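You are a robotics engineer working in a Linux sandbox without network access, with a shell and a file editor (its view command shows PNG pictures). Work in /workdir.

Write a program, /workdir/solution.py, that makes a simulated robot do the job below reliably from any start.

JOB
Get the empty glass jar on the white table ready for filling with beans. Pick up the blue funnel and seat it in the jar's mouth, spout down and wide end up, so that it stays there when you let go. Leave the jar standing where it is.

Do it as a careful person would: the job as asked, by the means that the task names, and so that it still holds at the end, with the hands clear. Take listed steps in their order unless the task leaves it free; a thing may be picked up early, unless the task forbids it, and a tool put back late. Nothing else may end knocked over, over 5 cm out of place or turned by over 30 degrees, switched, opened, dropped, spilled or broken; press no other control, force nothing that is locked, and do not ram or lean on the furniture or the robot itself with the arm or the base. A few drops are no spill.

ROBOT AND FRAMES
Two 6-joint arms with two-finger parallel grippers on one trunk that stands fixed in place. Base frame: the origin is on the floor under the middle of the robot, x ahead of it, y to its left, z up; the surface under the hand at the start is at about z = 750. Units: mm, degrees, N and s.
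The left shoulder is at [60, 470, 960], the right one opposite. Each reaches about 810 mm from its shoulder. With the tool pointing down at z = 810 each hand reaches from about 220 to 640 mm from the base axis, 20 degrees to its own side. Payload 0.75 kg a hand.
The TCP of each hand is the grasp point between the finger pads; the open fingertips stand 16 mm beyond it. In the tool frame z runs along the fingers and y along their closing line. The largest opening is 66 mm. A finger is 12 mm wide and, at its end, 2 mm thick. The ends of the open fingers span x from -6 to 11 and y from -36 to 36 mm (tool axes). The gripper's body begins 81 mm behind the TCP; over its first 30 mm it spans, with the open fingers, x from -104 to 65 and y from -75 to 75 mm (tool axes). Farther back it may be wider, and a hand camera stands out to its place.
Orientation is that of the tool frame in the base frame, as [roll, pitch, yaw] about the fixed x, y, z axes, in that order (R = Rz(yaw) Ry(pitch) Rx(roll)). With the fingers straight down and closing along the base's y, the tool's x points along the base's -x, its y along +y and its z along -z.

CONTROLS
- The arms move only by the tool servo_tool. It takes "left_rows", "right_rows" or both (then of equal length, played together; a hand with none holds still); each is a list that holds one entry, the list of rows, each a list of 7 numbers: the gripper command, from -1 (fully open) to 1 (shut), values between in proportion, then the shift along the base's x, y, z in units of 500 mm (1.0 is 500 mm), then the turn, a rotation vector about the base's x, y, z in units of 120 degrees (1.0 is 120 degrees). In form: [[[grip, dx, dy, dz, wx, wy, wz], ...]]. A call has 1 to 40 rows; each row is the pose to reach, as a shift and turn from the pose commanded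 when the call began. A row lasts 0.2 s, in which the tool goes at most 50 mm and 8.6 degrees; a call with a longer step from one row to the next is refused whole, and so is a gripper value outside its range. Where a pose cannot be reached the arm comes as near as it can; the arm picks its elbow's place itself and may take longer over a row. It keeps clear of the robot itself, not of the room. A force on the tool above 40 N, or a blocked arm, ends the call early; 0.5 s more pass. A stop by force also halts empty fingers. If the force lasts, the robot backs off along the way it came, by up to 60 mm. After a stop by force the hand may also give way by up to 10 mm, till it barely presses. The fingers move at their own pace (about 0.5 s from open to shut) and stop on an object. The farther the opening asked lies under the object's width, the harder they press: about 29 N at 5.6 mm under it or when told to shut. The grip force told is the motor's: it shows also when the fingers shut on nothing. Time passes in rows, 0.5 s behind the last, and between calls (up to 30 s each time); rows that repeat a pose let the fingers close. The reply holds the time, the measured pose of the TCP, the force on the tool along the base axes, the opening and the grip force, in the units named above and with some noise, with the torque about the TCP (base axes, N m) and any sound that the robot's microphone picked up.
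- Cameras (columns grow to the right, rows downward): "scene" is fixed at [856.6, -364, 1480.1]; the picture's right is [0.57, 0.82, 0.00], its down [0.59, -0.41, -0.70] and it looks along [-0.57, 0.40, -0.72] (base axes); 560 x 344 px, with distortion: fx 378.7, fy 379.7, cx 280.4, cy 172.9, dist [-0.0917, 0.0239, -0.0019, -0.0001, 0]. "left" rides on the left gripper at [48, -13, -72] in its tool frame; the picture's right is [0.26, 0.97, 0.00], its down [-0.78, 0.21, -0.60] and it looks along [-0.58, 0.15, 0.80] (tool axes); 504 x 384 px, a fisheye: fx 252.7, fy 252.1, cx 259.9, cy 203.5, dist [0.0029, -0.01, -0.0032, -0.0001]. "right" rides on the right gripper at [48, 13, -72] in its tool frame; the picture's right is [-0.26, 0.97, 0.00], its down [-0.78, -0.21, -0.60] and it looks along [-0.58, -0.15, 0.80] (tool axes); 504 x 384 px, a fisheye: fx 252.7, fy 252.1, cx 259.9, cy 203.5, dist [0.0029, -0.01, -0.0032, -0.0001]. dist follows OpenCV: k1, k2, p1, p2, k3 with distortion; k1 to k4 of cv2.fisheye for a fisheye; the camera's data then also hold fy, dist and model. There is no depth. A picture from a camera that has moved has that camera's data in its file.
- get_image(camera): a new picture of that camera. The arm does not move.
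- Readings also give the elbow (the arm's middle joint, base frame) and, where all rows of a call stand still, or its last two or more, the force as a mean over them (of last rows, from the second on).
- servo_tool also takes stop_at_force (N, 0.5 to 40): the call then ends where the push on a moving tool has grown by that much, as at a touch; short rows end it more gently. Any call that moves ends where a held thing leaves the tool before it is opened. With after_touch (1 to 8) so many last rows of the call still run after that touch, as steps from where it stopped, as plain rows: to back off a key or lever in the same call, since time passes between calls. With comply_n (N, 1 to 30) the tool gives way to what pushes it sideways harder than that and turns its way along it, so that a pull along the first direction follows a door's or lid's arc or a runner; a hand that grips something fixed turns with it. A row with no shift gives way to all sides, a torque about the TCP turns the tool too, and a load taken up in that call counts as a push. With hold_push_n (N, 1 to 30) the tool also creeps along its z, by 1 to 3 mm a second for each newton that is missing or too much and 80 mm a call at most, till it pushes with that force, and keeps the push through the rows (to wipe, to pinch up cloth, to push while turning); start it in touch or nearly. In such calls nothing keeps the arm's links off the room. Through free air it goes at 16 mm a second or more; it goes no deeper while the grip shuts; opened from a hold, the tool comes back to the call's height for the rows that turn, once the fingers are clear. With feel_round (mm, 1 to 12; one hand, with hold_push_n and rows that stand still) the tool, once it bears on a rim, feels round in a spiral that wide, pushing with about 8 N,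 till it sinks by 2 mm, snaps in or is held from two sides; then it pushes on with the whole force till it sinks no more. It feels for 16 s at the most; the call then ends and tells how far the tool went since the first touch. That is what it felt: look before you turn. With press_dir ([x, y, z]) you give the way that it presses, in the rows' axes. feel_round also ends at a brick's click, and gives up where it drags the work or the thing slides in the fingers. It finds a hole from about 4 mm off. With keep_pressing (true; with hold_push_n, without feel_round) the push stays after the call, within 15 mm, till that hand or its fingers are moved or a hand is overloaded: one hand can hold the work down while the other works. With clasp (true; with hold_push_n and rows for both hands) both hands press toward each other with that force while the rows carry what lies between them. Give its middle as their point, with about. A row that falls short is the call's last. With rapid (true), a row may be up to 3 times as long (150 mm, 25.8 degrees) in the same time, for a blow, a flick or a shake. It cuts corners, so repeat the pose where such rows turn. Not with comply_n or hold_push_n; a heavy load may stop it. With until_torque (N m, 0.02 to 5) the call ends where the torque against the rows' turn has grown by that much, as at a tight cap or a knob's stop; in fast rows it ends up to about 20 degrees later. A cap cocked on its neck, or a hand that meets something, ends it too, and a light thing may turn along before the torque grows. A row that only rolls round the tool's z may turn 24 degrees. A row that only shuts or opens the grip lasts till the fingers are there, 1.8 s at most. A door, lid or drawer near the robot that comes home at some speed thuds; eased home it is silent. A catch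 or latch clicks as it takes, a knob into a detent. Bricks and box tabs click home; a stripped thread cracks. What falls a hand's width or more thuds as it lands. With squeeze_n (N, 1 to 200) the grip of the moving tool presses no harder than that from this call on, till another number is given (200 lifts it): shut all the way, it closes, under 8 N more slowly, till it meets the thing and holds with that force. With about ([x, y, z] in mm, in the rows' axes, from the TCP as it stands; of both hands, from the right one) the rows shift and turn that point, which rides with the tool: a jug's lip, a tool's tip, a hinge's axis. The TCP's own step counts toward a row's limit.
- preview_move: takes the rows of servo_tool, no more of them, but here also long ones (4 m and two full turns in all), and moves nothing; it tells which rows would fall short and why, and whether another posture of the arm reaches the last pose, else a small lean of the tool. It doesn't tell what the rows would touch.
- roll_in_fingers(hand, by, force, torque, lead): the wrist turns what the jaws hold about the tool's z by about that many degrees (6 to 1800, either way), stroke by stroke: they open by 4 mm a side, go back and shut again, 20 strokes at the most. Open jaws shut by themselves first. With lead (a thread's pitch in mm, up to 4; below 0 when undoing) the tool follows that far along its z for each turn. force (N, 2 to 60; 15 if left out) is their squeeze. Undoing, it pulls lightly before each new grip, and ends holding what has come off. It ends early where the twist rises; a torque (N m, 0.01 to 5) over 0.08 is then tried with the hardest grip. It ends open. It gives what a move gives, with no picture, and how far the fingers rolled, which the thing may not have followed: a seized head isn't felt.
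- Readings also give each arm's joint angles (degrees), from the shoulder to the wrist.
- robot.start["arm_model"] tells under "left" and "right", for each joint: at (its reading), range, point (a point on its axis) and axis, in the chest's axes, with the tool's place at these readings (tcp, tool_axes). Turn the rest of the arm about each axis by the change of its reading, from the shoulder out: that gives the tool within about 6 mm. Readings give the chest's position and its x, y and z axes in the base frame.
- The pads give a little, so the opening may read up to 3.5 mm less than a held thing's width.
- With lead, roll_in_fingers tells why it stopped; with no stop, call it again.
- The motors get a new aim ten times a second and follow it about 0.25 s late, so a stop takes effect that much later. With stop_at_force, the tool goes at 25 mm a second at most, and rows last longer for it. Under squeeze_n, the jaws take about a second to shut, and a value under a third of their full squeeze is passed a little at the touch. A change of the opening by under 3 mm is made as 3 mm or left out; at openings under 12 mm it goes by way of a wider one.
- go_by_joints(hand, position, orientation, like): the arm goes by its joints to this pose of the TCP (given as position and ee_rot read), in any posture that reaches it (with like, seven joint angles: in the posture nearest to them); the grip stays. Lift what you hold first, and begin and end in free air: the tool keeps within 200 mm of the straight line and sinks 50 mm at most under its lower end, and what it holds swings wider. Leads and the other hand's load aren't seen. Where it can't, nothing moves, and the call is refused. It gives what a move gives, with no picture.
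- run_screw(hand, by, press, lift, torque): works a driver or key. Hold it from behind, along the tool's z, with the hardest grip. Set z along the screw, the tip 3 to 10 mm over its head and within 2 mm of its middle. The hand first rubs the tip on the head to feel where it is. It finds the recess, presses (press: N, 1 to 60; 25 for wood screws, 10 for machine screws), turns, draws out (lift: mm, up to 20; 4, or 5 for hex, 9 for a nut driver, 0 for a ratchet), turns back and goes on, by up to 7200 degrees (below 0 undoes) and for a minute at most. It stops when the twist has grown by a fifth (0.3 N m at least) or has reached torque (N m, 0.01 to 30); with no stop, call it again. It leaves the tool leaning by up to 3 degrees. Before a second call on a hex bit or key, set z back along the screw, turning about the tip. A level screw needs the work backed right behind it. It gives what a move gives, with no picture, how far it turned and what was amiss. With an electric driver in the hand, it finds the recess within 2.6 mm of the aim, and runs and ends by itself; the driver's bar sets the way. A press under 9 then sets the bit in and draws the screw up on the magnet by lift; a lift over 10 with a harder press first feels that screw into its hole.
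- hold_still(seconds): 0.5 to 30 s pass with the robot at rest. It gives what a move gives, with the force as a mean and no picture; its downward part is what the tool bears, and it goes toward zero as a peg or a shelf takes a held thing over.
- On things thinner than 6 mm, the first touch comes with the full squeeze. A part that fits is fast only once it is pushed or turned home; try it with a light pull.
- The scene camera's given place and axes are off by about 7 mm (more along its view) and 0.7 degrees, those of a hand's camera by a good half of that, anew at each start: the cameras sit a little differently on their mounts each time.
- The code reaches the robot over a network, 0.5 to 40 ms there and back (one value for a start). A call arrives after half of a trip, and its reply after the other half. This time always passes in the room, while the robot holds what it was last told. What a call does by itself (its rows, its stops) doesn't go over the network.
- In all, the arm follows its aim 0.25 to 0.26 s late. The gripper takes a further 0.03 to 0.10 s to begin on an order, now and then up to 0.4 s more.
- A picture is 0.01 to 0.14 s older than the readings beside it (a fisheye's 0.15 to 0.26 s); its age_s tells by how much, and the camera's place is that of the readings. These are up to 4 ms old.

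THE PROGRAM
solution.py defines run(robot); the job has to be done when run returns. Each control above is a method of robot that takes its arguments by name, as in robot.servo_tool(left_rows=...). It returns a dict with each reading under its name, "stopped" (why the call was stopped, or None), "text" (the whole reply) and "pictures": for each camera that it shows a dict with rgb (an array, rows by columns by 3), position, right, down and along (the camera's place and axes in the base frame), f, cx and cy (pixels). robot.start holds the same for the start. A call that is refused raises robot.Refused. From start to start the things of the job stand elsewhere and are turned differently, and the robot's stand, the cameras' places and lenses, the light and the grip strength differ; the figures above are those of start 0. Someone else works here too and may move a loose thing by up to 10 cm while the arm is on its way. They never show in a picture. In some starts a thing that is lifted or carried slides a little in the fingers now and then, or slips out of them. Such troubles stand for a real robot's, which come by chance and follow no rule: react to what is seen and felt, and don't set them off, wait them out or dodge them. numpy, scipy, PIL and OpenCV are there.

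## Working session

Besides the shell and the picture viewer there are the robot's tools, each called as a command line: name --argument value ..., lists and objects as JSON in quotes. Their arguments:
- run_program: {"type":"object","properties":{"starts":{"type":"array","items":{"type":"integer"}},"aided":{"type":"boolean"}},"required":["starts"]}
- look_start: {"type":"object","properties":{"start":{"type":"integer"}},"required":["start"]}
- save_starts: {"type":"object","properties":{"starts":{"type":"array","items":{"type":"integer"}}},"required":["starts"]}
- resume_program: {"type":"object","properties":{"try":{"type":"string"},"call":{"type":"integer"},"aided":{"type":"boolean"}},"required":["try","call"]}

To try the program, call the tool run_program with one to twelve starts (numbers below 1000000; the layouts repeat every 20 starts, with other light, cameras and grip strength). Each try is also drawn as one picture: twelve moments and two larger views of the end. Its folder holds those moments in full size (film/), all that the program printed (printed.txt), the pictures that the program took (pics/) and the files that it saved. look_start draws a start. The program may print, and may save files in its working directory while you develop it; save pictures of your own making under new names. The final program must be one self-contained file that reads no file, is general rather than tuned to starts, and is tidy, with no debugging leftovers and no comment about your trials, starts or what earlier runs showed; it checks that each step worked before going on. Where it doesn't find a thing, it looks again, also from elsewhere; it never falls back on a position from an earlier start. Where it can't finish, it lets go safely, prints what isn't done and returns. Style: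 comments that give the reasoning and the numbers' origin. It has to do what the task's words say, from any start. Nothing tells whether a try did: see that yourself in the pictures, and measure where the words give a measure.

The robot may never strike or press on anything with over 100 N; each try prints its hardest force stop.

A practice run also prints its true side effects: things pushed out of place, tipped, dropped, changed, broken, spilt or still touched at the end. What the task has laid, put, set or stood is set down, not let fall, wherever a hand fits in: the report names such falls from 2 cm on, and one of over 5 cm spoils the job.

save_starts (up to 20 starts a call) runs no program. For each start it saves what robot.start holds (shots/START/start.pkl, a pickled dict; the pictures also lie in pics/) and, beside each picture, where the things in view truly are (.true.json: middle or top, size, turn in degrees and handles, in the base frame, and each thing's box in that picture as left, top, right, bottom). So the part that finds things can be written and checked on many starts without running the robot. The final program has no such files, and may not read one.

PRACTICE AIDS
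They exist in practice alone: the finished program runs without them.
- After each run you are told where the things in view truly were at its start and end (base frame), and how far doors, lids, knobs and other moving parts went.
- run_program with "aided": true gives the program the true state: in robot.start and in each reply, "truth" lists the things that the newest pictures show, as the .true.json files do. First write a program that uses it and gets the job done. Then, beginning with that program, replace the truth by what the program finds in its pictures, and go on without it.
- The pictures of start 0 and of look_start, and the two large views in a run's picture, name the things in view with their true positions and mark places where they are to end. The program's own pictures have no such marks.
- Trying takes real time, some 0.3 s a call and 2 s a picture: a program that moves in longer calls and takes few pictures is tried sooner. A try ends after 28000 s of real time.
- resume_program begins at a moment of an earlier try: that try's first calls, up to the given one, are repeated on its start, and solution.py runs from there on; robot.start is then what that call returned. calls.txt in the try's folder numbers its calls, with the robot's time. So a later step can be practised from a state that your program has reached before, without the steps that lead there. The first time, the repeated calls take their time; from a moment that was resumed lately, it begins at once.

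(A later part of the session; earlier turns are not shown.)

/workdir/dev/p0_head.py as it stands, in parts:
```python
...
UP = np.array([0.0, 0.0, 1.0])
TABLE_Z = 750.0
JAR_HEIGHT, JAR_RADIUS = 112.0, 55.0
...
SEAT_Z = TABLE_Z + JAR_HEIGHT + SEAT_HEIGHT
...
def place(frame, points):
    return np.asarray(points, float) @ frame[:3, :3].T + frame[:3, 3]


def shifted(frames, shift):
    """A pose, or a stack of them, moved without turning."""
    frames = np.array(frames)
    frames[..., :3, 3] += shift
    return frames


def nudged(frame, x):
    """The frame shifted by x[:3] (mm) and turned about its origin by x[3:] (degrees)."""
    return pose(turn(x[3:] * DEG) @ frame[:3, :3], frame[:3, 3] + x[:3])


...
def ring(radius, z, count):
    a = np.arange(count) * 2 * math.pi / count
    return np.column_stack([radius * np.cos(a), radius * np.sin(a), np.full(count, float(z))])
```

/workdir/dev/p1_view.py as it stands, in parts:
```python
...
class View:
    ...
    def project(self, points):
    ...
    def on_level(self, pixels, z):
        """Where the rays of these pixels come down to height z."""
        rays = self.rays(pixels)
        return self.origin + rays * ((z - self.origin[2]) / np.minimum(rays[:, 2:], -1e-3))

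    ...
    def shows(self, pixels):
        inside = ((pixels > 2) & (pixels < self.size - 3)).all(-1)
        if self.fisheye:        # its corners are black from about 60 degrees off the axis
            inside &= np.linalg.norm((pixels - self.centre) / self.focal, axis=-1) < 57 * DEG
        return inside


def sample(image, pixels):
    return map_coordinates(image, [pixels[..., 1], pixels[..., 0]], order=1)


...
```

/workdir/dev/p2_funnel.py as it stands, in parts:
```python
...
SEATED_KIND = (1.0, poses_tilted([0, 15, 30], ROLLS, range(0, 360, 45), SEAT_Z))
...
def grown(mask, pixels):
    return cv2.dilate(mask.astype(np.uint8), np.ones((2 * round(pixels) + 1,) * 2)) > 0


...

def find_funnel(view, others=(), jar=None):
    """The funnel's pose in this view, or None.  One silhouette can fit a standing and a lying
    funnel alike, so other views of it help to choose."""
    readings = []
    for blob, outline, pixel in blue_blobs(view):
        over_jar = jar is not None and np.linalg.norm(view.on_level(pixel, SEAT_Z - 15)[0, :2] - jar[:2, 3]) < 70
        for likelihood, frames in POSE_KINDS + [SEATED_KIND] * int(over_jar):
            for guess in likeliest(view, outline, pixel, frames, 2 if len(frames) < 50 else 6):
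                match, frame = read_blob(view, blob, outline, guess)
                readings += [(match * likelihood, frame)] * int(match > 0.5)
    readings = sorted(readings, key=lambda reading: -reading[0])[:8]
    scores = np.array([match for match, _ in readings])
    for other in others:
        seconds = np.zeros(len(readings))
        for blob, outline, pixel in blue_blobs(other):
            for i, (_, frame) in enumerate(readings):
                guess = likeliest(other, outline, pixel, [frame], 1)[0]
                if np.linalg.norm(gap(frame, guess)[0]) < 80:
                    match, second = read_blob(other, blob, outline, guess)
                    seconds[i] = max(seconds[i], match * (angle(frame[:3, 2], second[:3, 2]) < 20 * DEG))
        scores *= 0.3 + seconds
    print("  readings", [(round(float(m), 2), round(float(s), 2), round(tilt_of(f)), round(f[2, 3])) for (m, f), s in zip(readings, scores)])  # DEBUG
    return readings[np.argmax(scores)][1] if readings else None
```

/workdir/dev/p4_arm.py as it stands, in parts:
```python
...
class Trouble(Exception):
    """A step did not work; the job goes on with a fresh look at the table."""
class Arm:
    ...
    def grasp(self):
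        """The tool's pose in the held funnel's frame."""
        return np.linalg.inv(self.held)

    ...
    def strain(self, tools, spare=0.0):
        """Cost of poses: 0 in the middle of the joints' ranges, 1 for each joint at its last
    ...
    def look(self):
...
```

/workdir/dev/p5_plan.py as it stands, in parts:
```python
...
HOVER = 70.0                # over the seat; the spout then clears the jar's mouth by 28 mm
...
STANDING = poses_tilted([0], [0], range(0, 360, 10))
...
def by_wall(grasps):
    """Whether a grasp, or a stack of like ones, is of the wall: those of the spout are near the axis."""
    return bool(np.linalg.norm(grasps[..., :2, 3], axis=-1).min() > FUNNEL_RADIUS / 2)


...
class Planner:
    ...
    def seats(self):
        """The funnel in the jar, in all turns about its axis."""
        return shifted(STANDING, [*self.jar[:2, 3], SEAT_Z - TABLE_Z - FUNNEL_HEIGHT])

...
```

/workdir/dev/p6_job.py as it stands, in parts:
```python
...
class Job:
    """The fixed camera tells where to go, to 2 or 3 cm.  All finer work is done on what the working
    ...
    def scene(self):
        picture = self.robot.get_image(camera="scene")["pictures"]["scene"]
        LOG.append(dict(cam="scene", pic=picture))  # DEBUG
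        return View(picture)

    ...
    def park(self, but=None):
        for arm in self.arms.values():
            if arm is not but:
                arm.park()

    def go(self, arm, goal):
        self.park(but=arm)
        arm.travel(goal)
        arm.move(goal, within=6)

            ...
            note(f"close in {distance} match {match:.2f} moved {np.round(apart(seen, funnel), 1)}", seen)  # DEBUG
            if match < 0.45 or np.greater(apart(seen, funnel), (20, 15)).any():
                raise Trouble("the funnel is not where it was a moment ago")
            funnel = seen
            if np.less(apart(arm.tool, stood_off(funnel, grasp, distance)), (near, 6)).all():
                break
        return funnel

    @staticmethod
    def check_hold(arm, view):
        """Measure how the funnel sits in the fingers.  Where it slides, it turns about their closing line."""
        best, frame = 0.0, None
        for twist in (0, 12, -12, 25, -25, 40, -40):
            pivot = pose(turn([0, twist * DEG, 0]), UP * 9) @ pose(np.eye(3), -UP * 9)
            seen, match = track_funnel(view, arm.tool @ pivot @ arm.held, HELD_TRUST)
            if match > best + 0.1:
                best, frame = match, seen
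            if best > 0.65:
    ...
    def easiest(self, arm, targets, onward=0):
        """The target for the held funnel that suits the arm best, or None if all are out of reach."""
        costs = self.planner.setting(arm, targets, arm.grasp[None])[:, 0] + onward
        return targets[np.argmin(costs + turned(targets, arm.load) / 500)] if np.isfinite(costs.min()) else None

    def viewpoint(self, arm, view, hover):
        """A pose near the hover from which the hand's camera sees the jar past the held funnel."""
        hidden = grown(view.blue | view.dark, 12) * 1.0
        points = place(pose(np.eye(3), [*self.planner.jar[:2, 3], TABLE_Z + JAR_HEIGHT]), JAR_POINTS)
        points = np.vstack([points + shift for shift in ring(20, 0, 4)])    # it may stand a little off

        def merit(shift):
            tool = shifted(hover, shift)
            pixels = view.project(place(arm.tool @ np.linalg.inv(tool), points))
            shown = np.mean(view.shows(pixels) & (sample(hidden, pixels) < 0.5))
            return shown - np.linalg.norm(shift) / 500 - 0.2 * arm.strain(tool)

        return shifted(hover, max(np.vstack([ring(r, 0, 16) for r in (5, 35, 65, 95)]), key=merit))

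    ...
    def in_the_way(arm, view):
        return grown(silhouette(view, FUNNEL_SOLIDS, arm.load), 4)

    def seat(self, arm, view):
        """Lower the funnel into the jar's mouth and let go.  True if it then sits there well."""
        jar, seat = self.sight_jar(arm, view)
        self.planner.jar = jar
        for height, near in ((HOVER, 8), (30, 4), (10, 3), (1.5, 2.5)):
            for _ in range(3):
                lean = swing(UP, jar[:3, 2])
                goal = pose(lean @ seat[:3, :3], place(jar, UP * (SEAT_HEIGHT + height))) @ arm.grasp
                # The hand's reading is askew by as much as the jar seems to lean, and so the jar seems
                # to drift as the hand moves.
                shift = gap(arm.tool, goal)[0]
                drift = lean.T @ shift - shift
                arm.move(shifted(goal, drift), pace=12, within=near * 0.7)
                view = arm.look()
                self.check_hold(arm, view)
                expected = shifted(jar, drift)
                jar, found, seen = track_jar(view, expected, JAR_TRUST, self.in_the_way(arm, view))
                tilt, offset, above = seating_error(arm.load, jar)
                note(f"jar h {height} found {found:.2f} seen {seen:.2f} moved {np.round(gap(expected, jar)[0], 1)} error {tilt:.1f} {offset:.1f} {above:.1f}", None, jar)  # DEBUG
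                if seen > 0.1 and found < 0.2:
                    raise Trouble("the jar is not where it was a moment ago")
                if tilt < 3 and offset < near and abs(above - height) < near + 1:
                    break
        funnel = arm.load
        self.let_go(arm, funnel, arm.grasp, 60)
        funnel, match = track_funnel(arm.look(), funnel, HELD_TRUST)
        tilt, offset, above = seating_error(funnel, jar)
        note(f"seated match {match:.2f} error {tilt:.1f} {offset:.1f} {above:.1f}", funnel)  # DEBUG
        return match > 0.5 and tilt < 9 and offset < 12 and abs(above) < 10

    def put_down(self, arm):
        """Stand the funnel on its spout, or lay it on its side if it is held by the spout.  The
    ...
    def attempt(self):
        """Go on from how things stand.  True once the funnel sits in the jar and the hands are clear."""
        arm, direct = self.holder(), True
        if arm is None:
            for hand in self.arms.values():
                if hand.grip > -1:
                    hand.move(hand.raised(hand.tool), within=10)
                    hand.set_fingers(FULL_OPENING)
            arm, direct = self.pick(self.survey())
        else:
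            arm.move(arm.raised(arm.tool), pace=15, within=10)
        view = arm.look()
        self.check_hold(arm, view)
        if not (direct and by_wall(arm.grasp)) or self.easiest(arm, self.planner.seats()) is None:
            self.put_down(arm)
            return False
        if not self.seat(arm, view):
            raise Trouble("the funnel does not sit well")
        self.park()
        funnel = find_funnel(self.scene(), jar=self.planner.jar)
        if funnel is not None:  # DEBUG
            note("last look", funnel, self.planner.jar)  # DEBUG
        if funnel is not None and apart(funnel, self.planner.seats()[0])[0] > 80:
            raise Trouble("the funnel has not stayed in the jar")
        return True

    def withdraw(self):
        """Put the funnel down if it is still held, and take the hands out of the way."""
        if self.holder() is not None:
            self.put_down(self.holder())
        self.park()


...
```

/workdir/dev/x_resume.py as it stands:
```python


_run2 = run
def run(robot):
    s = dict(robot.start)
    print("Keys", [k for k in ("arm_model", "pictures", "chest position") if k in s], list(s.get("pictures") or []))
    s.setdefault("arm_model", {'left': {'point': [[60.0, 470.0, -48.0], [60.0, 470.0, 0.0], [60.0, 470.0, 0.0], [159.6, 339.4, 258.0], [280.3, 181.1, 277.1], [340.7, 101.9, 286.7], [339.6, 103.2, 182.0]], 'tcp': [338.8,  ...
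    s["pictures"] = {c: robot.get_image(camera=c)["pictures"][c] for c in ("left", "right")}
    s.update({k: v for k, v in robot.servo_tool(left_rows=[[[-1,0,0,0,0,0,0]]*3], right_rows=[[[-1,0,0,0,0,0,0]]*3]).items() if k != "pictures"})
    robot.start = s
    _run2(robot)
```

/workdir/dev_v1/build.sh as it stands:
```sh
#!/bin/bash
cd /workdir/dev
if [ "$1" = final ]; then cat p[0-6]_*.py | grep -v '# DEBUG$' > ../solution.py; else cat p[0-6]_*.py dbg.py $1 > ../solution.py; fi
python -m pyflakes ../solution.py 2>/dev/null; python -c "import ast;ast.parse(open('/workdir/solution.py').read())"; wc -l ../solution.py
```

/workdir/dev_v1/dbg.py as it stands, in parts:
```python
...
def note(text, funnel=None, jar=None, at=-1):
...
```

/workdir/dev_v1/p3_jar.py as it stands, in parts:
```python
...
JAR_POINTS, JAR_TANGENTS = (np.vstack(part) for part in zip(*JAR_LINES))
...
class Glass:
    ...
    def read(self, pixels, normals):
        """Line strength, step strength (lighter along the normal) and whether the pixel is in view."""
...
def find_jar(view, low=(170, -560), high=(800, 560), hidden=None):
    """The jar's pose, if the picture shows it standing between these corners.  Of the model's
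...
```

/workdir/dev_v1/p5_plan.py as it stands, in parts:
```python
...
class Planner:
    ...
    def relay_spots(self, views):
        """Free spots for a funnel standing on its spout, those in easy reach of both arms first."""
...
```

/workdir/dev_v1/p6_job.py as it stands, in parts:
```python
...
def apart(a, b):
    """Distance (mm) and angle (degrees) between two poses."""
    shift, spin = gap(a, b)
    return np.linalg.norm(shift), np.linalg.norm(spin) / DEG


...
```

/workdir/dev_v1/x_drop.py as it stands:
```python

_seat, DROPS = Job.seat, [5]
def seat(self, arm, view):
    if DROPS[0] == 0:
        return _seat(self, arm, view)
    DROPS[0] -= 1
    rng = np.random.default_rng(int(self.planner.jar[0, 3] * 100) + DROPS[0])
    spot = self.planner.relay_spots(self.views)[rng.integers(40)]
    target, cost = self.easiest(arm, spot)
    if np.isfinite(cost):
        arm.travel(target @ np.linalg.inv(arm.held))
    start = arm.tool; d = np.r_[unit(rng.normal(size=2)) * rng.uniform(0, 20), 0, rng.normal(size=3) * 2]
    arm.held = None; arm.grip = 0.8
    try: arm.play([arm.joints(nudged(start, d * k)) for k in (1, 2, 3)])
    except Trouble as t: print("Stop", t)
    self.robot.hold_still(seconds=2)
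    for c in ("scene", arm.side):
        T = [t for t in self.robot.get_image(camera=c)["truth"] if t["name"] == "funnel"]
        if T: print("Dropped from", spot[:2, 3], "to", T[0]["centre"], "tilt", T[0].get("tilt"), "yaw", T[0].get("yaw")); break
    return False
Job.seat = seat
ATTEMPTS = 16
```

```bash
cd /workdir/dev; cut -c1-190 ../runs/009_start15/debug.txt
```

```text
Keys ['arm_model', 'pictures', 'chest position'] []
  mount left [ 44.3 -13.1 -69.9] 259 282
  mount right [ 44.5  11.5 -71. ] 239 257
  find jar [ 263.2 -178.9  862. ] [-0.  0.] 0.36
  readings [(0.8, 0.23, 180, 753), (0.58, 0.18, 176, 751), (0.55, 0.11, 61, 796), (0.53, 0.05, 74, 800), (0.51, 0.11, 64, 805), (0.43, 0.04, 91, 802), (0.42, 0.12, 179, 764), (0.39, 0.03, 13
[0] survey | F [434.6  -4.8 753.2] ax [-0.3 -0.1] tilt 180 yaw -119 | J [ 263.2 -178.9  862. ] ax [-0.  0.]
  options [('left', 'direct', inf), ('right', 'direct', inf), ('left', 'lay', 4.16), ('right', 'lay', 5.52)]
  options [('left', 'direct', inf), ('right', 'direct', inf), ('left', 'lay', 4.16), ('right', 'lay', 5.52)]
  play right t 199.8 n 19 miss [-1.4  1.3  8.2] w 66.0 F [12.1, 2.0, 6.3] q [  0 -10  98   1  92  -1] 
  play left t 204.9 n 22 miss [-1.4  1.6 -9.3] w 66.0 F [-12.4, 9.0, 1.5] q [-25  40  77 -68  64 107] 
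  play left t 206.6 n 5 miss [-2.3  0.7  0.1] w 66.0 F [2.3, 0.6, 4.0] q [-26  48  81 -75  60 120] 
  readings [(0.78, 0.84, 176, 761), (0.58, 0.48, 176, 761), (0.49, 0.52, 176, 761), (0.49, 0.52, 176, 761), (0.46, 0.49, 176, 761)]
[3] first look | F [451.4 -15.8 761.4] ax [-2.4 -3.4] tilt 176 yaw -116
  options [('left', 'direct', inf), ('right', 'direct', inf), ('left', 'lay', 3.65), ('right', 'lay', 5.56)]
  play left t 209.9 n 2 miss [-0.5  0.2 -1.8] w 66.0 F [-0.3, 1.2, 5.0] q [-26  49  81 -75  60 120] 
  play left t 211.5 n 4 miss [ 1.  -1.   0.1] w 66.0 F [-12.3, 8.4, 4.2] q [-28  54  75 -80  58 119] 
[5] close in 80 match 0.79 moved [1.6 1.8] | F [449.9 -16.2 761.8] ax [-2.7 -4.9] tilt 174 yaw -117
  play left t 213.1 n 4 miss [0.9 0.5 0.7] w 66.0 F [-13.0, 9.5, 5.2] q [-31  59  71 -84  57 120] 
[6] close in 42 match 0.88 moved [1.3 1.4] | F [449.  -15.5 761.1] ax [-2.9 -5.9] tilt 173 yaw -118
  play left t 214.7 n 4 miss [-0.3  0.6 -1.2] w 66.0 F [-12.0, 10.6, 6.4] q [-34  64  64 -85  56 119] 
[7] close in 0 match 0.82 moved [3.4 2.6] | F [447.5 -12.8 759.8] ax [-3.  -3.5] tilt 175 yaw -117
  play left t 216.1 n 2 miss [ 1.  -1.4  0.3] w 29.9 F [-10.0, 7.2, 6.2] q [-35  65  64 -85  56 119] 
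[8] hold match 0.88 w 29.9 slid [-0.8  3.1  0.1] [ 0.9 -1.3  0.7] | F [450.6 -13.6 760.3] ax [-3.  -4.8] tilt 174 yaw -118
  play left t 219.2 n 11 miss [ 2.1 -1.  -7.6] w 29.9 F [-1.1, -0.4, -8.7] q [-34  50  60 -73  59  97] 
[9] hold match 0.80 w 29.9 slid [ 0.5 -0.1 -0.7] [-0.4  0.6  0.1] | F [452.  -13.1 904.4] ax [-3.2 -3.6] tilt 175 yaw -118
  play left t 224.6 n 22 miss [-2.2  1.1  7.7] w 28.1 F [14.3, -13.5, -1.6] q [-41  34  73 -40  63 -72] 
  play left t 226.1 n 4 miss [-1.  -0.2  1.8] w 28.1 F [14.0, -10.1, -1.5] q [-41  31  80 -40  57 -98] 
  play left t 228.0 n 6 miss [-3.8  2.8  3. ] w 28.1 F [1.9, -1.7, 5.4] q [-41  41  89 -52  45 -80] 
[10] hold match 0.94 w 28.1 slid [5.1 1.3 2. ] [-1.7  1.9  0.6] | F [333.5  -1.9 849.5] ax [-15.9 -53.8] tilt 78 yaw -46
  play left t 229.4 n 3 miss [-0.6 -1.2  0.5] w 28.1 F [2.1, -0.9, 4.9] q [-41  43  89 -53  41 -79] 
[11] hold match 0.92 w 28.1 slid [0.1 0.1 0.1] [-0.3  1.  -0.5] | F [339.1  -1.3 824. ] ax [-14.5 -54.3] tilt 79 yaw -44
  play left t 230.5 n 1 miss [-0.1  0.2  0.4] w 28.1 F [1.6, -1.2, 4.7] q [-41  44  89 -53  41 -79] 
[12] hold match 0.91 w 28.1 slid [ 0.  -0.1  0. ] [-0.1  0.3 -0.1] | F [339.1  -1.1 821.3] ax [-14.3 -54.3] tilt 79 yaw -44
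   put: lowest 766.3 rise 0.0 behind 0.4
  play left t 231.5 n 1 miss [-0.6  0.5 -1.1] w 28.1 F [-0.5, 1.7, 5.4] q [-41  44  89 -53  41 -78] 
[13] hold match 0.89 w 28.1 slid [-0.1 -0.1 -0. ] [-0.1  0.4 -0.2] | F [338.5  -0.7 816.8] ax [-14.3 -54.2] tilt 78 yaw -46
   put: lowest 761.8 rise 0.1 behind -1.1
  play left t 232.5 n 1 miss [-0.1 -0.5 -0.2] w 28.1 F [3.4, -1.4, 4.5] q [-41  44  89 -55  40 -76] 
[14] hold match 0.89 w 28.1 slid [-0.1  0.1  0. ] [-0.1 -0.1  0.1] | F [339.4  -1.7 815.3] ax [-14.1 -54.2] tilt 78 yaw -46
   put: lowest 760.4 rise 0.0 behind -0.2
  play left t 233.5 n 1 miss [ 0.3 -1.1  1.5] w 28.1 F [-10.2, 9.7, 4.8] q [-42  45  89 -54  40 -77] 
[15] hold match 0.89 w 28.1 slid [ 0.2 -0.1 -0.1] [-0.1  0.2  0. ] | F [339.2  -2.3 813.7] ax [-14.7 -54.1] tilt 78 yaw -46
   put: lowest 758.5 rise 0.3 behind 1.5
  play left t 234.6 n 1 miss [0.6 0.7 0.2] w 28.1 F [3.4, -1.3, 5.8] q [-41  45  89 -55  40 -76] 
[16] hold match 0.88 w 28.1 slid [ 1.1  0.  -2.6] [0.4 0.7 0.9] | F [340.2  -0.  812.2] ax [-14.8 -53.9] tilt 77 yaw -47
   put: lowest 754.2 rise 3.2 behind 0.2
  play left t 236.0 n 2 miss [-0.5  0.8 -1.8] w 66.0 F [-0.6, 1.2, 4.1] q [-41  45  89 -54  40 -76] 
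  play left t 238.3 n 8 miss [-0.3  0.2 -3.8] w 66.0 F [11.5, -9.1, -6.1] q [-33  31  94 -46  51 -82] 
  find jar [ 263.2 -178.9  862. ] [-0.  0.] 0.37
  readings [(0.72, 0.24, 59, 796), (0.72, 0.24, 58, 799), (0.7, 0.2, 57, 808), (0.69, 0.24, 59, 802), (0.67, 0.19, 55, 802), (0.67, 0.17, 57, 796), (0.48, 0.12, 38, 817), (0.44, 0.06, 94, 79
[17] survey | F [266.9  37.9 801.7] ax [-46.1 -16.7] tilt 59 yaw -19 | J [ 263.2 -178.9  862. ] ax [-0.  0.]
  options [('left', 'direct', 3.14), ('left', 'stand', 4.07), ('right', 'direct', 3.17), ('right', 'stand', 4.32), ('left', 'lay', 5.12)]
  options [('left', 'direct', 3.14), ('left', 'stand', 4.07), ('right', 'direct', 3.17), ('right', 'stand', 4.32), ('left', 'lay', 5.12)]
  play left t 244.9 n 4 miss [ 2.9 -0.9  1.4] w 66.0 F [0.3, -0.5, -9.0] q [-33  26  88 -40  59 -91] 
  play left t 249.2 n 18 miss [ 0.9 -0.3  1.7] w 66.0 F [-5.2, 23.1, -4.2] q [-75  49  43  12 110 -60] 
  play left t 250.6 n 3 miss [-0.2  1.7 -2. ] w 66.0 F [1.0, -5.1, 4.4] q [-76  50  53  14  99 -64] 
  readings [(0.77, 0.82, 57, 788), (0.75, 0.8, 57, 788), (0.38, 0.12, 152, 772)]
  find jar None None 0.32
[20] first look | F [273.8  34.2 788.1] ax [-44.3 -18.5] tilt 57 yaw -48
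  options [('left', 'direct', 2.64), ('left', 'stand', 3.57), ('right', 'direct', 3.12), ('right', 'stand', 4.43)]
  play left t 253.5 n 2 miss [-0.1  0.6 -2. ] w 35.9 F [1.4, -5.9, 4.1] q [-76  50  53  14  99 -65] 
  play left t 255.0 n 4 miss [-1.1 -0.  -0.8] w 35.9 F [7.2, -21.3, -2.7] q [-72  49  60  12  88 -69] 
[22] close in 80 match 0.84 moved [3.3 3. ] | F [273.5  34.1 791.4] ax [-45.4 -19.8] tilt 60 yaw -48
  play left t 256.4 n 3 miss [-0.2  0.5  2.9] w 35.9 F [0.5, -3.7, 4.9] q [-71  50  64  14  83 -70] 
  play left t 257.4 n 1 miss [ 0.6 -0.3  1. ] w 35.9 F [-5.1, 17.3, 1.7] q [-71  50  64  14  83 -71] 
[23] close in 42 match 0.92 moved [2.3 0.7] | F [274.6  34.2 793.5] ax [-45.1 -20.1] tilt 60 yaw -48
  play left t 259.0 n 4 miss [-0.4  0.7  0.5] w 35.9 F [0.6, -3.6, 5.5] q [-68  53  66  15  78 -70] 
[24] close in 0 match 0.96 moved [1.7 0.3] | F [275.8  34.  794.7] ax [-45.3 -20.1] tilt 60 yaw -48
  play left t 260.5 n 2 miss [ 0.6  0.6 -0.8] w 4.9 F [1.8, -5.7, 7.1] q [-68  53  67  15  78 -70] 
[25] hold match 0.98 w 4.9 slid [-1.9  3.6 -1.3] [ 6.1  0.6 -1.2] | F [277.7  36.8 797.4] ax [-44.7 -17.3] tilt 57 yaw -44
  play left t 263.5 n 11 miss [ 0.5 -1.1 -3.5] w 4.9 F [-0.7, 0.2, -7.4] q [-68  43  53  15 100 -64] 
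[26] hold match 0.98 w 4.9 slid [0.1 0.  0. ] [0.3 0.  0.6] | F [278.   35.9 944.9] ax [-44.5 -17.2] tilt 56 yaw -45
  play left t 267.4 n 15 miss [ 0.9  1.8 -7.4] w 4.9 F [-12.1, 19.9, -1.5] q [ -59   55   41  -32   57 -118] 
  play left t 268.3 n 1 miss [-0.  -0.2 -8.9] w 4.9 F [16.0, -24.8, -0.1] q [ -58   55   42  -37   56 -112] 
  play left t 269.2 n 1 miss [ 0.5 -1.6  0.6] w 4.7 F [-1.1, -0.4, -7.8] q [ -58   55   41  -37   57 -112] 
[27] hold match 0.89 w 4.7 slid [ 0.4 -0.  -0.7] [0.4 0.6 1. ] | F [ 351.5 -144.1  963.4] ax [-0.7  1.1] tilt 1 yaw 49
  find jar None None 0.32
  find jar None None 0.32
  find jar None None 0.32
  play left t 279.5 n 22 miss [ 2.3  0.9 21.7] w 3.4 F [15.0, -5.0, 4.3] q [-15  11  76 -14  88 -30] 
  play left t 281.8 n 8 miss [-0.8  0.2  7.1] w 3.4 F [11.7, -1.3, 4.9] q [  1 -10  99  -1  91   1] 
  find jar [ 263.3 -179.   862. ] [-0.  0.] 0.36
  play left t 289.8 n 22 miss [ -2.   -2.1 -14.1] w 2.6 F [-12.9, 13.4, -3.3] q [-42  37  57 -24  68 -82] 
  play left t 292.3 n 9 miss [ 2.2  0.2 -2.8] w 2.6 F [-12.0, 20.5, -2.2] q [ -58   55   40  -35   57 -115] 
[31] hold match 0.90 w 2.6 slid [ 3.9 -0.7  2.8] [-3.9 13.2  8.8] | F [ 352.3 -146.9  960.2] ax [ 1.5 11.9] tilt 12 yaw 39
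  find jar None None 0.32
  find jar None None 0.32
  find jar None None 0.32
  play left t 302.5 n 22 miss [-3.3 -1.2  6.5] w 2.1 F [14.4, -5.6, 2.3] q [-17  10  81 -11  84 -33] 
  play left t 304.8 n 8 miss [-0.6  1.2  6. ] w 2.1 F [12.5, -0.7, 3.7] q [  1 -10  99  -1  91   2] 
  find jar [ 263.3 -178.9  862. ] [-0.  0.] 0.35
Looking again: the jar is out of this arm's reach
[35] hold match 0.96 w 2.1 slid [-0.2 -0.   1.3] [-2.9  9.4  1. ] | F [ 305.4  430.9 1061.5] ax [-21.   -3.7] tilt 22 yaw -33
  play left t 313.0 n 22 miss [ -3.6  -0.8 -12.1] w 2.1 F [-11.4, 14.4, -1.6] q [-47  42  56 -19  80 -83] 
  play left t 314.0 n 1 miss [-0.6 -0.5 -0.8] w 2.1 F [-12.0, 15.1, -2.1] q [-48  43  53 -22  79 -85] 
  play left t 315.7 n 5 miss [-1.2  2.7 -1.1] w 2.1 F [3.0, -3.1, 5.1] q [-48  48  65 -24  65 -78] 
[36] hold match 0.97 w 2.1 slid [-0.6 -0.3  0.4] [-0.8  2.5  0. ] | F [379.4   2.7 860.4] ax [2.4 1.3] tilt 3 yaw 9
  play left t 317.1 n 3 miss [0.8 0.5 0.1] w 2.1 F [0.3, 0.0, 4.6] q [-49  50  66 -21  61 -80] 
[37] hold match 0.97 w 2.1 slid [ 0.  -0.  -0.1] [ 0. -0. -0.] | F [380.9   0.6 840.1] ax [ 0.  -0.1] tilt 0 yaw 10
  play left t 318.2 n 1 miss [-0.7 -0.9  0.3] w 2.1 F [1.7, -2.1, 5.0] q [-49  50  66 -21  60 -80] 
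[38] hold match 0.97 w 2.1 slid [ 0.  -0.   0.1] [-0.  0.  0.] | F [380.2  -0.3 837.4] ax [-0.1 -0.1] tilt 0 yaw 10
   put: lowest 765.4 rise -0.1 behind 0.3
  play left t 319.2 n 1 miss [-0.1 -0.4 -0.7] w 2.1 F [1.7, -3.1, 4.8] q [-49  50  66 -21  60 -80] 
[39] hold match 0.97 w 2.1 slid [0.1 0.1 0.1] [ 0.1 -0.   0. ] | F [380.7   0.2 833.2] ax [-0.1 -0.2] tilt 0 yaw 10
   put: lowest 761.3 rise -0.1 behind -0.7
  play left t 320.3 n 1 miss [-0.4  0.4 -0.4] w 2.1 F [2.1, -2.5, 4.6] q [-49  50  66 -22  59 -79] 
[40] hold match 0.97 w 2.1 slid [-0.  0. -0.] [ 0.1 -0.1 -0.1] | F [380.3   0.9 830.7] ax [0.1 0.3] tilt 0 yaw 10
   put: lowest 758.8 rise -0.1 behind -0.4
  play left t 321.4 n 1 miss [ 1.1  0.2 -0.1] w 2.1 F [-10.2, 12.8, 3.0] q [-49  51  66 -22  59 -80] 
[41] hold match 0.97 w 2.1 slid [-0.1 -0.  -0.1] [-0.1 -0.   0. ] | F [382.1   1.  827.9] ax [-0.3 -0.2] tilt 0 yaw 11
   put: lowest 756.0 rise -0.1 behind -0.1
  play left t 322.4 n 1 miss [-0.5  0.3  0.4] w 2.1 F [2.5, -2.8, 5.1] q [-49  51  66 -22  59 -79] 
[42] hold match 0.97 w 2.1 slid [ 0.   0.1 -0. ] [ 0.  -0.1 -0.1] | F [380.3   1.  825.4] ax [-0.3 -0.3] tilt 0 yaw 10
   put: lowest 753.4 rise -0.1 behind 0.4
  play left t 323.4 n 1 miss [-0.7 -1.   1.4] w 2.1 F [-9.2, 10.6, 5.5] q [-49  51  66 -22  59 -79] 
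[43] hold match 0.97 w 2.1 slid [0.1 0.1 0.1] [0.  0.2 0.1] | F [379.9  -0.4 823.5] ax [0.2 0.4] tilt 0 yaw 10
   put: lowest 751.6 rise -0.2 behind 1.4
  play left t 324.4 n 1 miss [ 0.2 -1.7  3.9] w 2.1 F [4.6, -4.0, 11.1] q [-49  51  66 -22  58 -79] 
[44] hold match 0.97 w 2.1 slid [ 0.3  0.  -0.5] [0.8 0.1 0.5] | F [380.9  -1.  823.7] ax [-0.7  1.1] tilt 1 yaw 10
   put: lowest 751.2 rise 0.2 behind 3.9
  play left t 325.5 n 1 miss [ 0.7 -1.8  6. ] w 2.1 F [-7.9, 8.2, 13.4] q [-49  51  67 -22  58 -79] 
[45] hold match 0.97 w 2.1 slid [ 0.2  0.2 -0.4] [0.6 0.1 0.3] | F [381.   -1.1 823.4] ax [-1.4  1.9] tilt 2 yaw 10
   put: lowest 750.5 rise 0.5 behind 6.0
  play left t 326.9 n 2 miss [ -0.9   4.2 -12.7] w 36.1 F [-1.0, -0.3, 3.0] q [-49  52  67 -22  58 -79] 
  play left t 329.4 n 9 miss [ 1.6  0.3 -4.7] w 36.1 F [0.2, 0.4, -8.1] q [-47  42  62 -19  72 -83] 
  play left t 330.6 n 2 miss [ 1.1 -0.7  0.1] w 36.1 F [0.6, -0.4, -7.7] q [-47  41  58 -19  77 -84] 
  play left t 331.9 n 2 miss [ 1.4 -0.9  3.5] w 66.0 F [12.9, -13.9, 0.7] q [-47  41  58 -19  77 -84] 
  find jar [ 263.2 -178.9  862. ] [-0.  0.] 0.35
  readings [(0.83, 0.3, 1, 812), (0.73, 0.07, 66, 799), (0.7, 0.06, 68, 799), (0.66, 0.06, 50, 810), (0.63, 0.17, 0, 818), (0.6, 0.11, 179, 759), (0.56, 0.05, 45, 811), (0.56, 0.05, 156, 771
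[46] survey | F [360.6  -1.6 812.3] ax [-0.   0.5] tilt 1 yaw 7 | J [ 263.2 -178.9  862. ] ax [-0.  0.]
  options [('left', 'direct', 2.34), ('left', 'stand', 2.78), ('right', 'direct', 1.62), ('right', 'stand', 2.93)]
  options [('left', 'direct', 2.34), ('left', 'stand', 2.78), ('right', 'direct', 1.62), ('right', 'stand', 2.93)]
  play left t 340.8 n 15 miss [ 1.2 -1.  15.7] w 66.0 F [12.4, -1.0, 4.4] q [ 2 -9 96 -3 94  3] 
  play right t 344.5 n 15 miss [ -0.7   0.4 -16.4] w 66.0 F [-13.4, -16.8, -2.5] q [49 43 55  8 76 16] 
  play right t 345.4 n 1 miss [ 0.4 -0.  -1.1] w 66.0 F [15.4, 17.7, 1.5] q [48 43 59  8 71 15] 
  readings [(0.87, 1.0, 2, 817)]
  find jar None None 0.32
[49] first look | F [380.1  -0.2 816.9] ax [-1.5 -1. ] tilt 2 yaw 11
  options [('left', 'direct', 2.34), ('left', 'stand', 2.78), ('right', 'direct', 1.05), ('right', 'stand', 2.45)]
  play right t 348.2 n 2 miss [-0.6 -0.9  0.1] w 35.9 F [4.5, 5.0, -2.6] q [48 43 59  8 71 15] 
  play right t 349.5 n 3 miss [ 0.  -1.1  1.8] w 35.9 F [3.1, 4.3, 5.6] q [48 44 63  8 63 19] 
[51] close in 80 match 0.89 moved [1.5 1. ] | F [381.   -1.5 816.7] ax [-0.6 -1.3] tilt 1 yaw 12
  play right t 351.2 n 4 miss [-0.4  0.8 -0. ] w 35.9 F [-0.7, -2.4, 3.8] q [48 48 63  9 59 17] 
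[52] close in 42 match 0.89 moved [1.8 1.1] | F [380.1  -2.2 818.1] ax [-1.3 -0.5] tilt 1 yaw 11
  play right t 352.8 n 4 miss [-0.5 -1.1 -0.8] w 35.9 F [-12.3, -13.8, 3.3] q [49 52 64  8 55 20] 
[53] close in 0 match 0.88 moved [1.5 0.7] | F [379.2  -3.  818.9] ax [-1.9 -0.2] tilt 2 yaw 11
  play right t 354.2 n 2 miss [ 0.8  0.8 -0.1] w 2.6 F [-12.3, -15.3, 0.9] q [49 53 63  8 55 20] 
[54] hold match 0.92 w 2.6 slid [ 0.1 -1.7 -2.2] [-1.1 -0.8 -0.1] | F [379.8  -5.  820.7] ax [-2.1 -1.6] tilt 3 yaw 11
  play right t 357.1 n 10 miss [ 0.1  2.1 -6.3] w 1.8 F [-2.1, -2.7, -8.6] q [50 45 49  6 76 22] 
[55] hold match 0.88 w 1.8 slid [-1.6 -0.3  2.7] [-2.2  0.6 -2.8] | F [381.3  -2.2 951.9] ax [-0.7 -2.8] tilt 3 yaw 15
  play right t 359.4 n 7 miss [ 0.7 -0.4 12.2] w 1.8 F [9.8, 15.0, 2.8] q [56 18 87  3 67 34] 
  play right t 360.3 n 1 miss [-0.7 -1.8 -0.4] w 1.8 F [1.2, 3.5, 6.5] q [56 18 89  4 66 33] 
[56] hold match 0.88 w 1.8 slid [ 0.   0.  -0.1] [-0.1 -0.1  0.2] | F [262.3 -85.8 961.7] ax [-0.  -0.3] tilt 0 yaw 10
  find jar [ 281.5 -181.7  858.1] [-1.3  0.8] 0.51
[56] sight jar | J [ 281.5 -181.7  858.1] ax [-1.3  0.8]
  play right t 363.9 n 9 miss [-0.9  1.6  2.8] w 1.8 F [9.7, 11.5, 2.5] q [ 46   7 103   4  63  22] 
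[57] hold match 0.92 w 1.8 slid [ 0.2  0.1 -0. ] [ 0.1  0.2 -0.2] | F [ 278.  -178.5  959.2] ax [-1.5  0.9] tilt 2 yaw 10
[57] jar h 70.0 found 0.59 seen 0.48 moved [-6.1 -1.4  2.1] error 0.8 6.1 70.7 | J [ 275.3 -183.   858.5] ax [-1.1  0.3]
  play right t 365.6 n 4 miss [-0.  -1.5 -1. ] w 1.8 F [1.2, 2.4, 6.5] q [ 45   9 109   5  55  20] 
[58] hold match 0.92 w 1.8 slid [ 0.1 -0.1  0.1] [-0.1 -0.3  0.3] | F [ 273.3 -184.2  917.5] ax [-1.1  0. ] tilt 1 yaw 10
[58] jar h 30 found 0.52 seen 0.35 moved [ 0.5 -0.3 -0.1] error 0.3 1.1 29.1 | J [ 275.1 -183.1  858.4] ax [-1.3 -0.2]
  play right t 366.9 n 2 miss [ 0.4 -0.5 -0.5] w 1.8 F [1.0, 2.9, 7.8] q [ 45  11 111   6  51  20] 
[59] hold match 0.87 w 1.8 slid [ 0.5 -0.1 -0.1] [ 0.  -0.5  0.4] | F [ 273.9 -184.1  897.7] ax [-1.5 -0.2] tilt 1 yaw 9
[59] jar h 10 found 0.55 seen 0.30 moved [-0.  -0.5  0.4] error 0.4 0.4 8.9 | J [ 274.6 -183.6  858.8] ax [-1.5 -0.5]
  play right t 368.0 n 1 miss [ 0.3 -0.3  0.3] w 1.8 F [1.3, 2.2, 7.7] q [ 44  12 112   6  49  19] 
[60] hold match 0.88 w 1.8 slid [ 0.2 -0.1 -0.1] [-0.2 -0.4  0.5] | F [ 273.8 -184.5  890.7] ax [-1.9 -1. ] tilt 2 yaw 9
[60] jar h 1.5 found 0.49 seen 0.26 moved [-0.1  0.1  0.7] error 0.2 0.6 1.2 | J [ 274.3 -183.7  859.5] ax [-1.7 -0.9]
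  play right t 369.5 n 2 miss [-0.  -0.2 -0.4] w 35.9 F [-0.2, 0.2, 4.8] q [ 44  12 112   6  49  18] 
  play right t 371.2 n 5 miss [-0.  -0.6  0.9] w 35.9 F [-1.4, 0.0, -9.9] q [ 43   5 107   6  61  19] 
[61] seated match 0.85 error 0.8 0.3 -0.9 | F [ 273.3 -184.   888.6] ax [-2.5 -0.8] tilt 3 yaw 12
  play right t 373.7 n 8 miss [3.1 2.2 4.1] w 35.9 F [-0.3, 0.7, -8.9] q [  0 -10  99   1  90  -1] 
  readings [(0.69, 0.69, 12, 885), (0.61, 0.61, 32, 891), (0.59, 0.59, 28, 887), (0.58, 0.58, 27, 884), (0.58, 0.58, 10, 886), (0.56, 0.56, 59, 807), (0.56, 0.56, 19, 892), (0.55, 0.55, 60, 
[62] last look | F [ 255.1 -181.7  884.8] ax [7.7 8.8] tilt 12 yaw -174 | J [ 281.5 -181.7  858.1] ax [-1.3  0.8]
The funnel sits in the jar's mouth.
```

View /workdir/runs/009_start15/film.png

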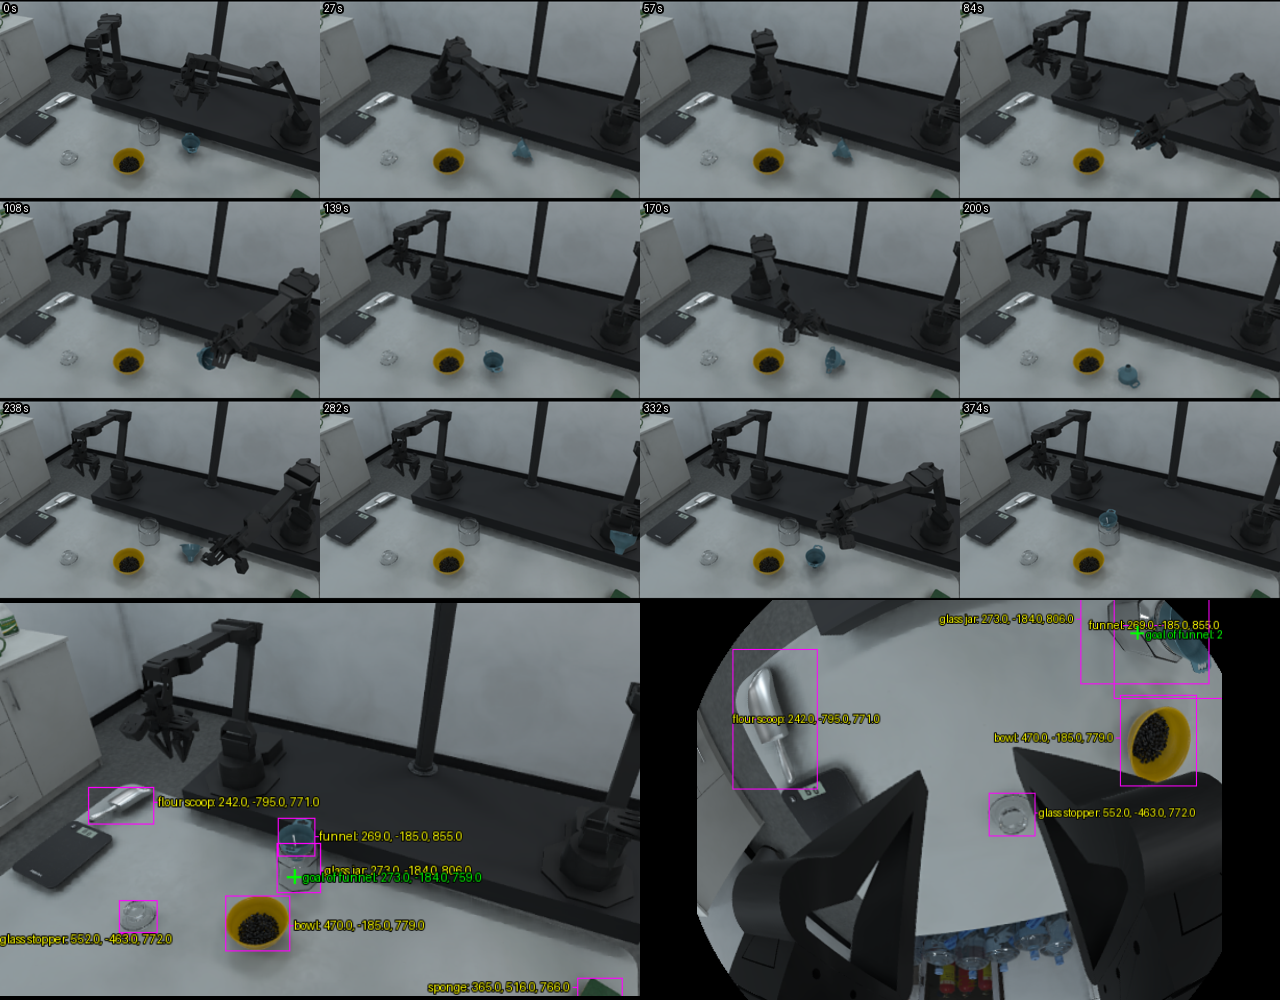

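```bash
cd /workdir/dev; python show.py 009_start15:7,8,10,24,25,26,27,31,56
```

```text
(no output)
```

View /workdir/v/z.png

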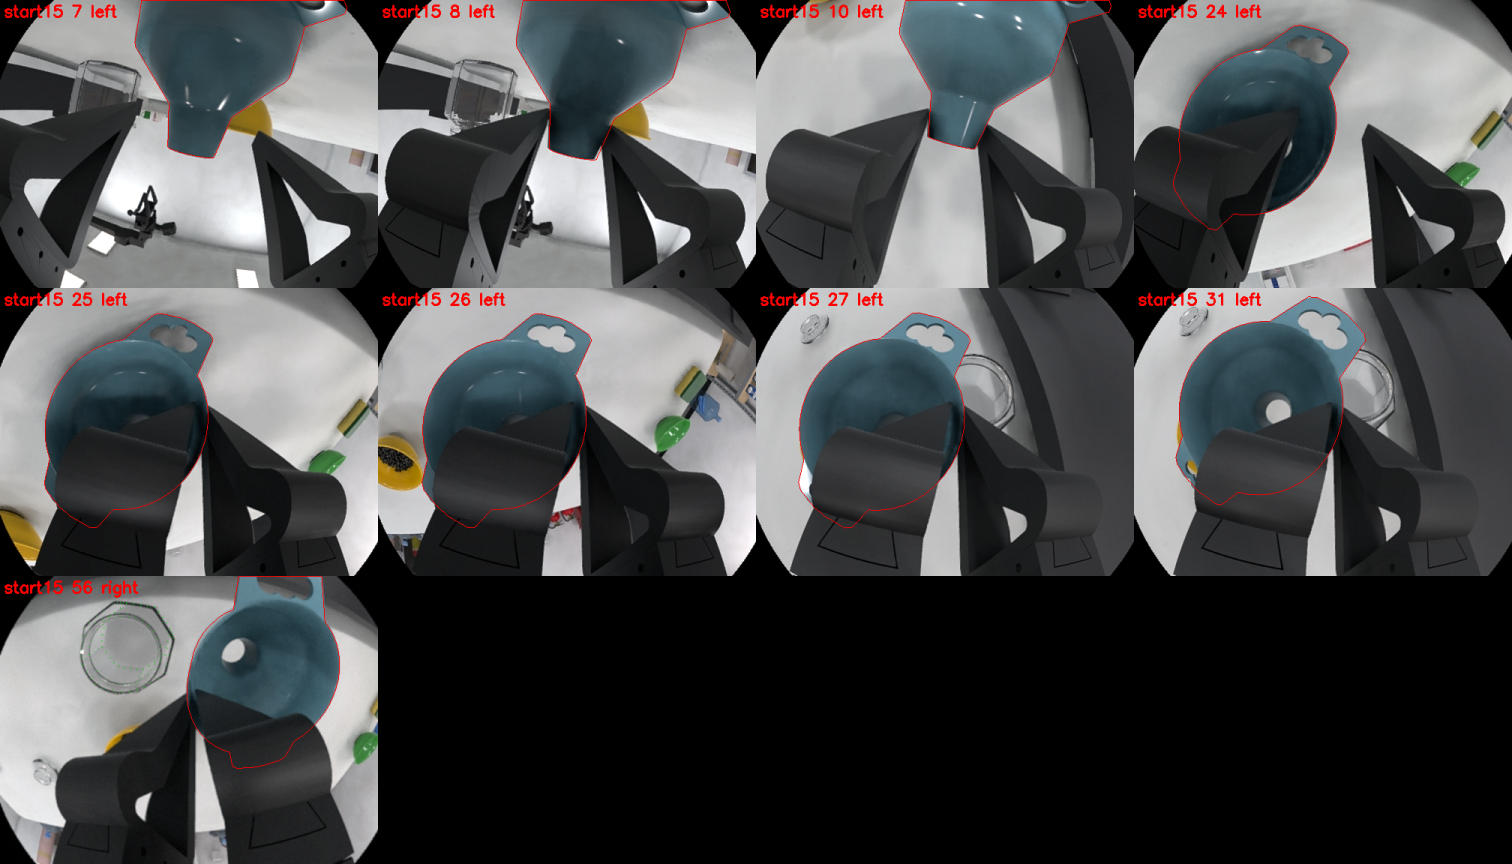

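```bash
cd /workdir/dev; python - <<'E'
s=open('p6_job.py').read()
a=s.index("    def viewpoint(self"); b=s.index("    @staticmethod\n    def in_the_way")
s=s[:a]+'''    def viewpoint(self, arm, view, hover, visited):
        """A tool pose from which the hand's camera sees the jar past the held funnel: near the hover,
        since the reading's errors change with the posture, and not where it has looked in vain."""
        hidden = grown(view.blue | view.dark, 12) * 1.0
        jar = JAR_POINTS[::3] + [*self.planner.jar[:2, 3], TABLE_Z + JAR_HEIGHT]
        points = np.vstack([jar + shift for shift in ring(20, 0, 4)])       # it may stand a little off

        def merit(step):
            tool = nudged(hover, step) @ arm.grasp
            pixels = view.project(place(arm.tool @ np.linalg.inv(tool), points))
            shown = np.mean(view.shows(pixels) & (sample(hidden, pixels) < 0.5))
            known = any(np.less(apart(tool, other), (40, 15)).all() for other in visited)
            effort = np.linalg.norm(step[:3]) / 500 + np.linalg.norm(step[3:]) / 150 + 0.2 * arm.strain(tool)
            return shown - effort - 0.3 * known

        shifts = np.vstack([ring(r, 0, 16) for r in (5, 35, 65, 95)])
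        spins = np.vstack([(0, 0, 0), ring(18, 0, 8), 25 * UP, -25 * UP])
        return nudged(hover, max(map(np.hstack, itertools.product(shifts, spins)), key=merit)) @ arm.grasp

    def sight_jar(self, arm, view):
        """Carry the funnel to beside the jar and measure the jar with the hand's own camera.  Gives
        the jar and the seat, or None if the jar can't be reached or seen with this grasp."""
        visited = []
        for attempt in range(3):
            seat = self.easiest(arm, self.planner.seats())
            if seat is None:
                return None
            visited.append(self.viewpoint(arm, view, shifted(seat, UP * HOVER), visited))
            self.go(arm, visited[-1])
            view = arm.look()
            self.check_hold(arm, view)
            jar = find_jar(view, seat[:2, 3] - 60, seat[:2, 3] + 60, self.in_the_way(arm, view))
            if jar is not None:
                note("sight jar", None, jar)  # DEBUG
                return jar, seat
            # It may have been moved: look farther around, then with the fixed camera.
            jar = find_jar(view, seat[:2, 3] - 150, seat[:2, 3] + 150, self.in_the_way(arm, view))
            jar = find_jar(self.scene()) if jar is None else jar
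            if jar is None and attempt == 1:
                arm.park()
                jar, view = find_jar(self.scene()), arm.look()
            if jar is not None:
                self.planner.jar = jar
        return None

'''+s[b:]
s=s.replace('''    def seat(self, arm, view):
        """Lower the funnel into the jar's mouth and let go.  True if it then sits there well."""
        jar, seat = self.sight_jar(arm, view)
        self.planner.jar = jar
''','''    def seat(self, arm, jar, seat):
        """Lower the funnel into the jar's mouth, let go, and check that it sits there well."""
        self.planner.jar = jar
''')
s=s.replace('''        return match > 0.5 and tilt < 9 and offset < 12 and abs(above) < 10
''','''        if match < 0.5 or tilt > 9 or offset > 12 or abs(above) > 10:
            raise Trouble("the funnel does not sit well")
''')
a=s.index("        if not (direct and by_wall"); b=s.index("    def withdraw")
s=s[:a]+'''        sighted = self.sight_jar(arm, view) if direct and by_wall(arm.grasp) else None
        if sighted is None:
            self.put_down(arm)
            return False
        self.seat(arm, *sighted)
        self.park()
        view = self.scene()
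        funnel = find_funnel(view, jar=self.planner.jar)
        if funnel is not None:  # DEBUG
            note("last look", funnel, self.planner.jar)  # DEBUG
        if funnel is not None and not over_jar(view, view.project(funnel[:3, 3]), self.planner.jar):
            raise Trouble("the funnel has not stayed in the jar")
        return True

'''+s[b:]
open('p6_job.py','w').write(s)
s=open('p2_funnel.py').read()
s=s.replace('''def find_funnel(''','''def over_jar(view, pixel, jar):
    """Whether a funnel that shows at this pixel may be sitting in the jar."""
    return jar is not None and np.linalg.norm(view.on_level(pixel, SEAT_Z - 10)[0, :2] - jar[:2, 3]) < 70


def find_funnel(''')
s=s.replace('''        over_jar = jar is not None and np.linalg.norm(view.on_level(pixel, SEAT_Z - 15)[0, :2] - jar[:2, 3]) < 70
''','').replace("[SEATED_KIND] * int(over_jar)","[SEATED_KIND] * int(over_jar(view, pixel, jar))")
open('p2_funnel.py','w').write(s)
s=open('x_drop.py').read()
s=s.replace("_seat, DROPS = Job.seat, [5]","_seat, DROPS = Job.sight_jar, [4]").replace("Job.seat = seat","Job.sight_jar = seat").replace("ATTEMPTS = 16","ATTEMPTS = 26")
s=s.replace('''    spot = self.planner.relay_spots(self.views)[rng.integers(40)]
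    target, cost = self.easiest(arm, spot)
    if np.isfinite(cost):
''','''    spots = [s for s in self.planner.bare if np.linalg.norm(s[:2] - self.planner.jar[:2, 3]) > 140 and s[0] > 350]
    spot = shifted(STANDING, spots[rng.integers(min(60, len(spots)))] * [1, 1, 0])
    target = self.easiest(arm, spot); spot = spot[0]
    if target is not None:
''').replace("    return False\n","    raise Trouble('practice drop')\n")
open('x_drop.py','w').write(s)
E
./build.sh x_resume.py
```

```text
1292 ../solution.py
```

resume_program --try "008_start11" --call 157

```text
start 11: the program ran to its end; ended at 344 s after 88 calls; force stops 0; side effects: none; picture: runs/010_start11/film.png
truly, at the start (base frame, mm): funnel middle [445.0, 36.0, 786.0], turned -45.0 degrees; jar top [363.0, -179.0, 756.0], turned 146.0 degrees; glass jar middle [363.0, -179.0, 806.0], turned 146.0 degrees; bowl middle [532.0, -185.0, 779.0], turned -90.0 degrees
truly, at the end (base frame, mm): funnel middle [363.0, -175.0, 856.0], turned -73.0 degrees; glass stopper middle [502.0, -463.0, 772.0], turned -90.0 degrees; glass jar middle [363.0, -179.0, 806.0], turned 146.0 degrees
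Keys ['arm_model', 'pictures', 'chest position'] []
Looking again: the funnel is not where it was a moment ago
Looking again: the left arm was stopped: stopped in row 10 (left hand): the held thing left the tool; the commanded pose is now the measured one
Looking again: the funnel is not in the fingers
The funnel sits in the jar's mouth.
```

resume_program --try "008_start13" --call 50

```text
start 13: the program ran to its end; ended at 180 s after 91 calls; force stops 0; side effects: none; picture: runs/011_start13/film.png
truly, at the start (base frame, mm): funnel middle [528.0, 327.0, 786.0], turned -82.0 degrees; jar top [411.0, -55.0, 756.0], turned -63.0 degrees; glass jar middle [411.0, -55.0, 806.0], turned -63.0 degrees; bowl middle [475.0, 615.0, 779.0], turned -90.0 degrees; bowl middle [602.0, 37.0, 779.0], turned -90.0 degrees; sponge middle [315.0, 616.0, 766.0]
truly, at the end (base frame, mm): funnel middle [410.0, -60.0, 856.0], turned 52.0 degrees; jar top [414.0, -58.0, 756.0], turned -64.0 degrees; sponge middle [315.0, 616.0, 766.0]; glass stopper middle [502.0, -363.0, 772.0], turned -90.0 degrees; bowl middle [475.0, 615.0, 779.0], turned -90.0 degrees; flour scoop middle [192.0, -695.0, 771.0], turned -10.0 degrees; kitchen scale middle [419.0, -696.0, 759.0], turned -92.0 degrees; kitchen scale tare button middle [332.0, -748.0, 769.0], slid to -0.0 (shut 0.0, open 2.0)
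truly, parts that move: kitchen scale tare button slides from 0 (shut) to 2 (open) mm: -0 at the start, -0 to -0 on the way, -0 at the end
Keys ['arm_model', 'pictures', 'chest position'] []
Looking again: the funnel is not where it was a moment ago
The funnel sits in the jar's mouth.
```

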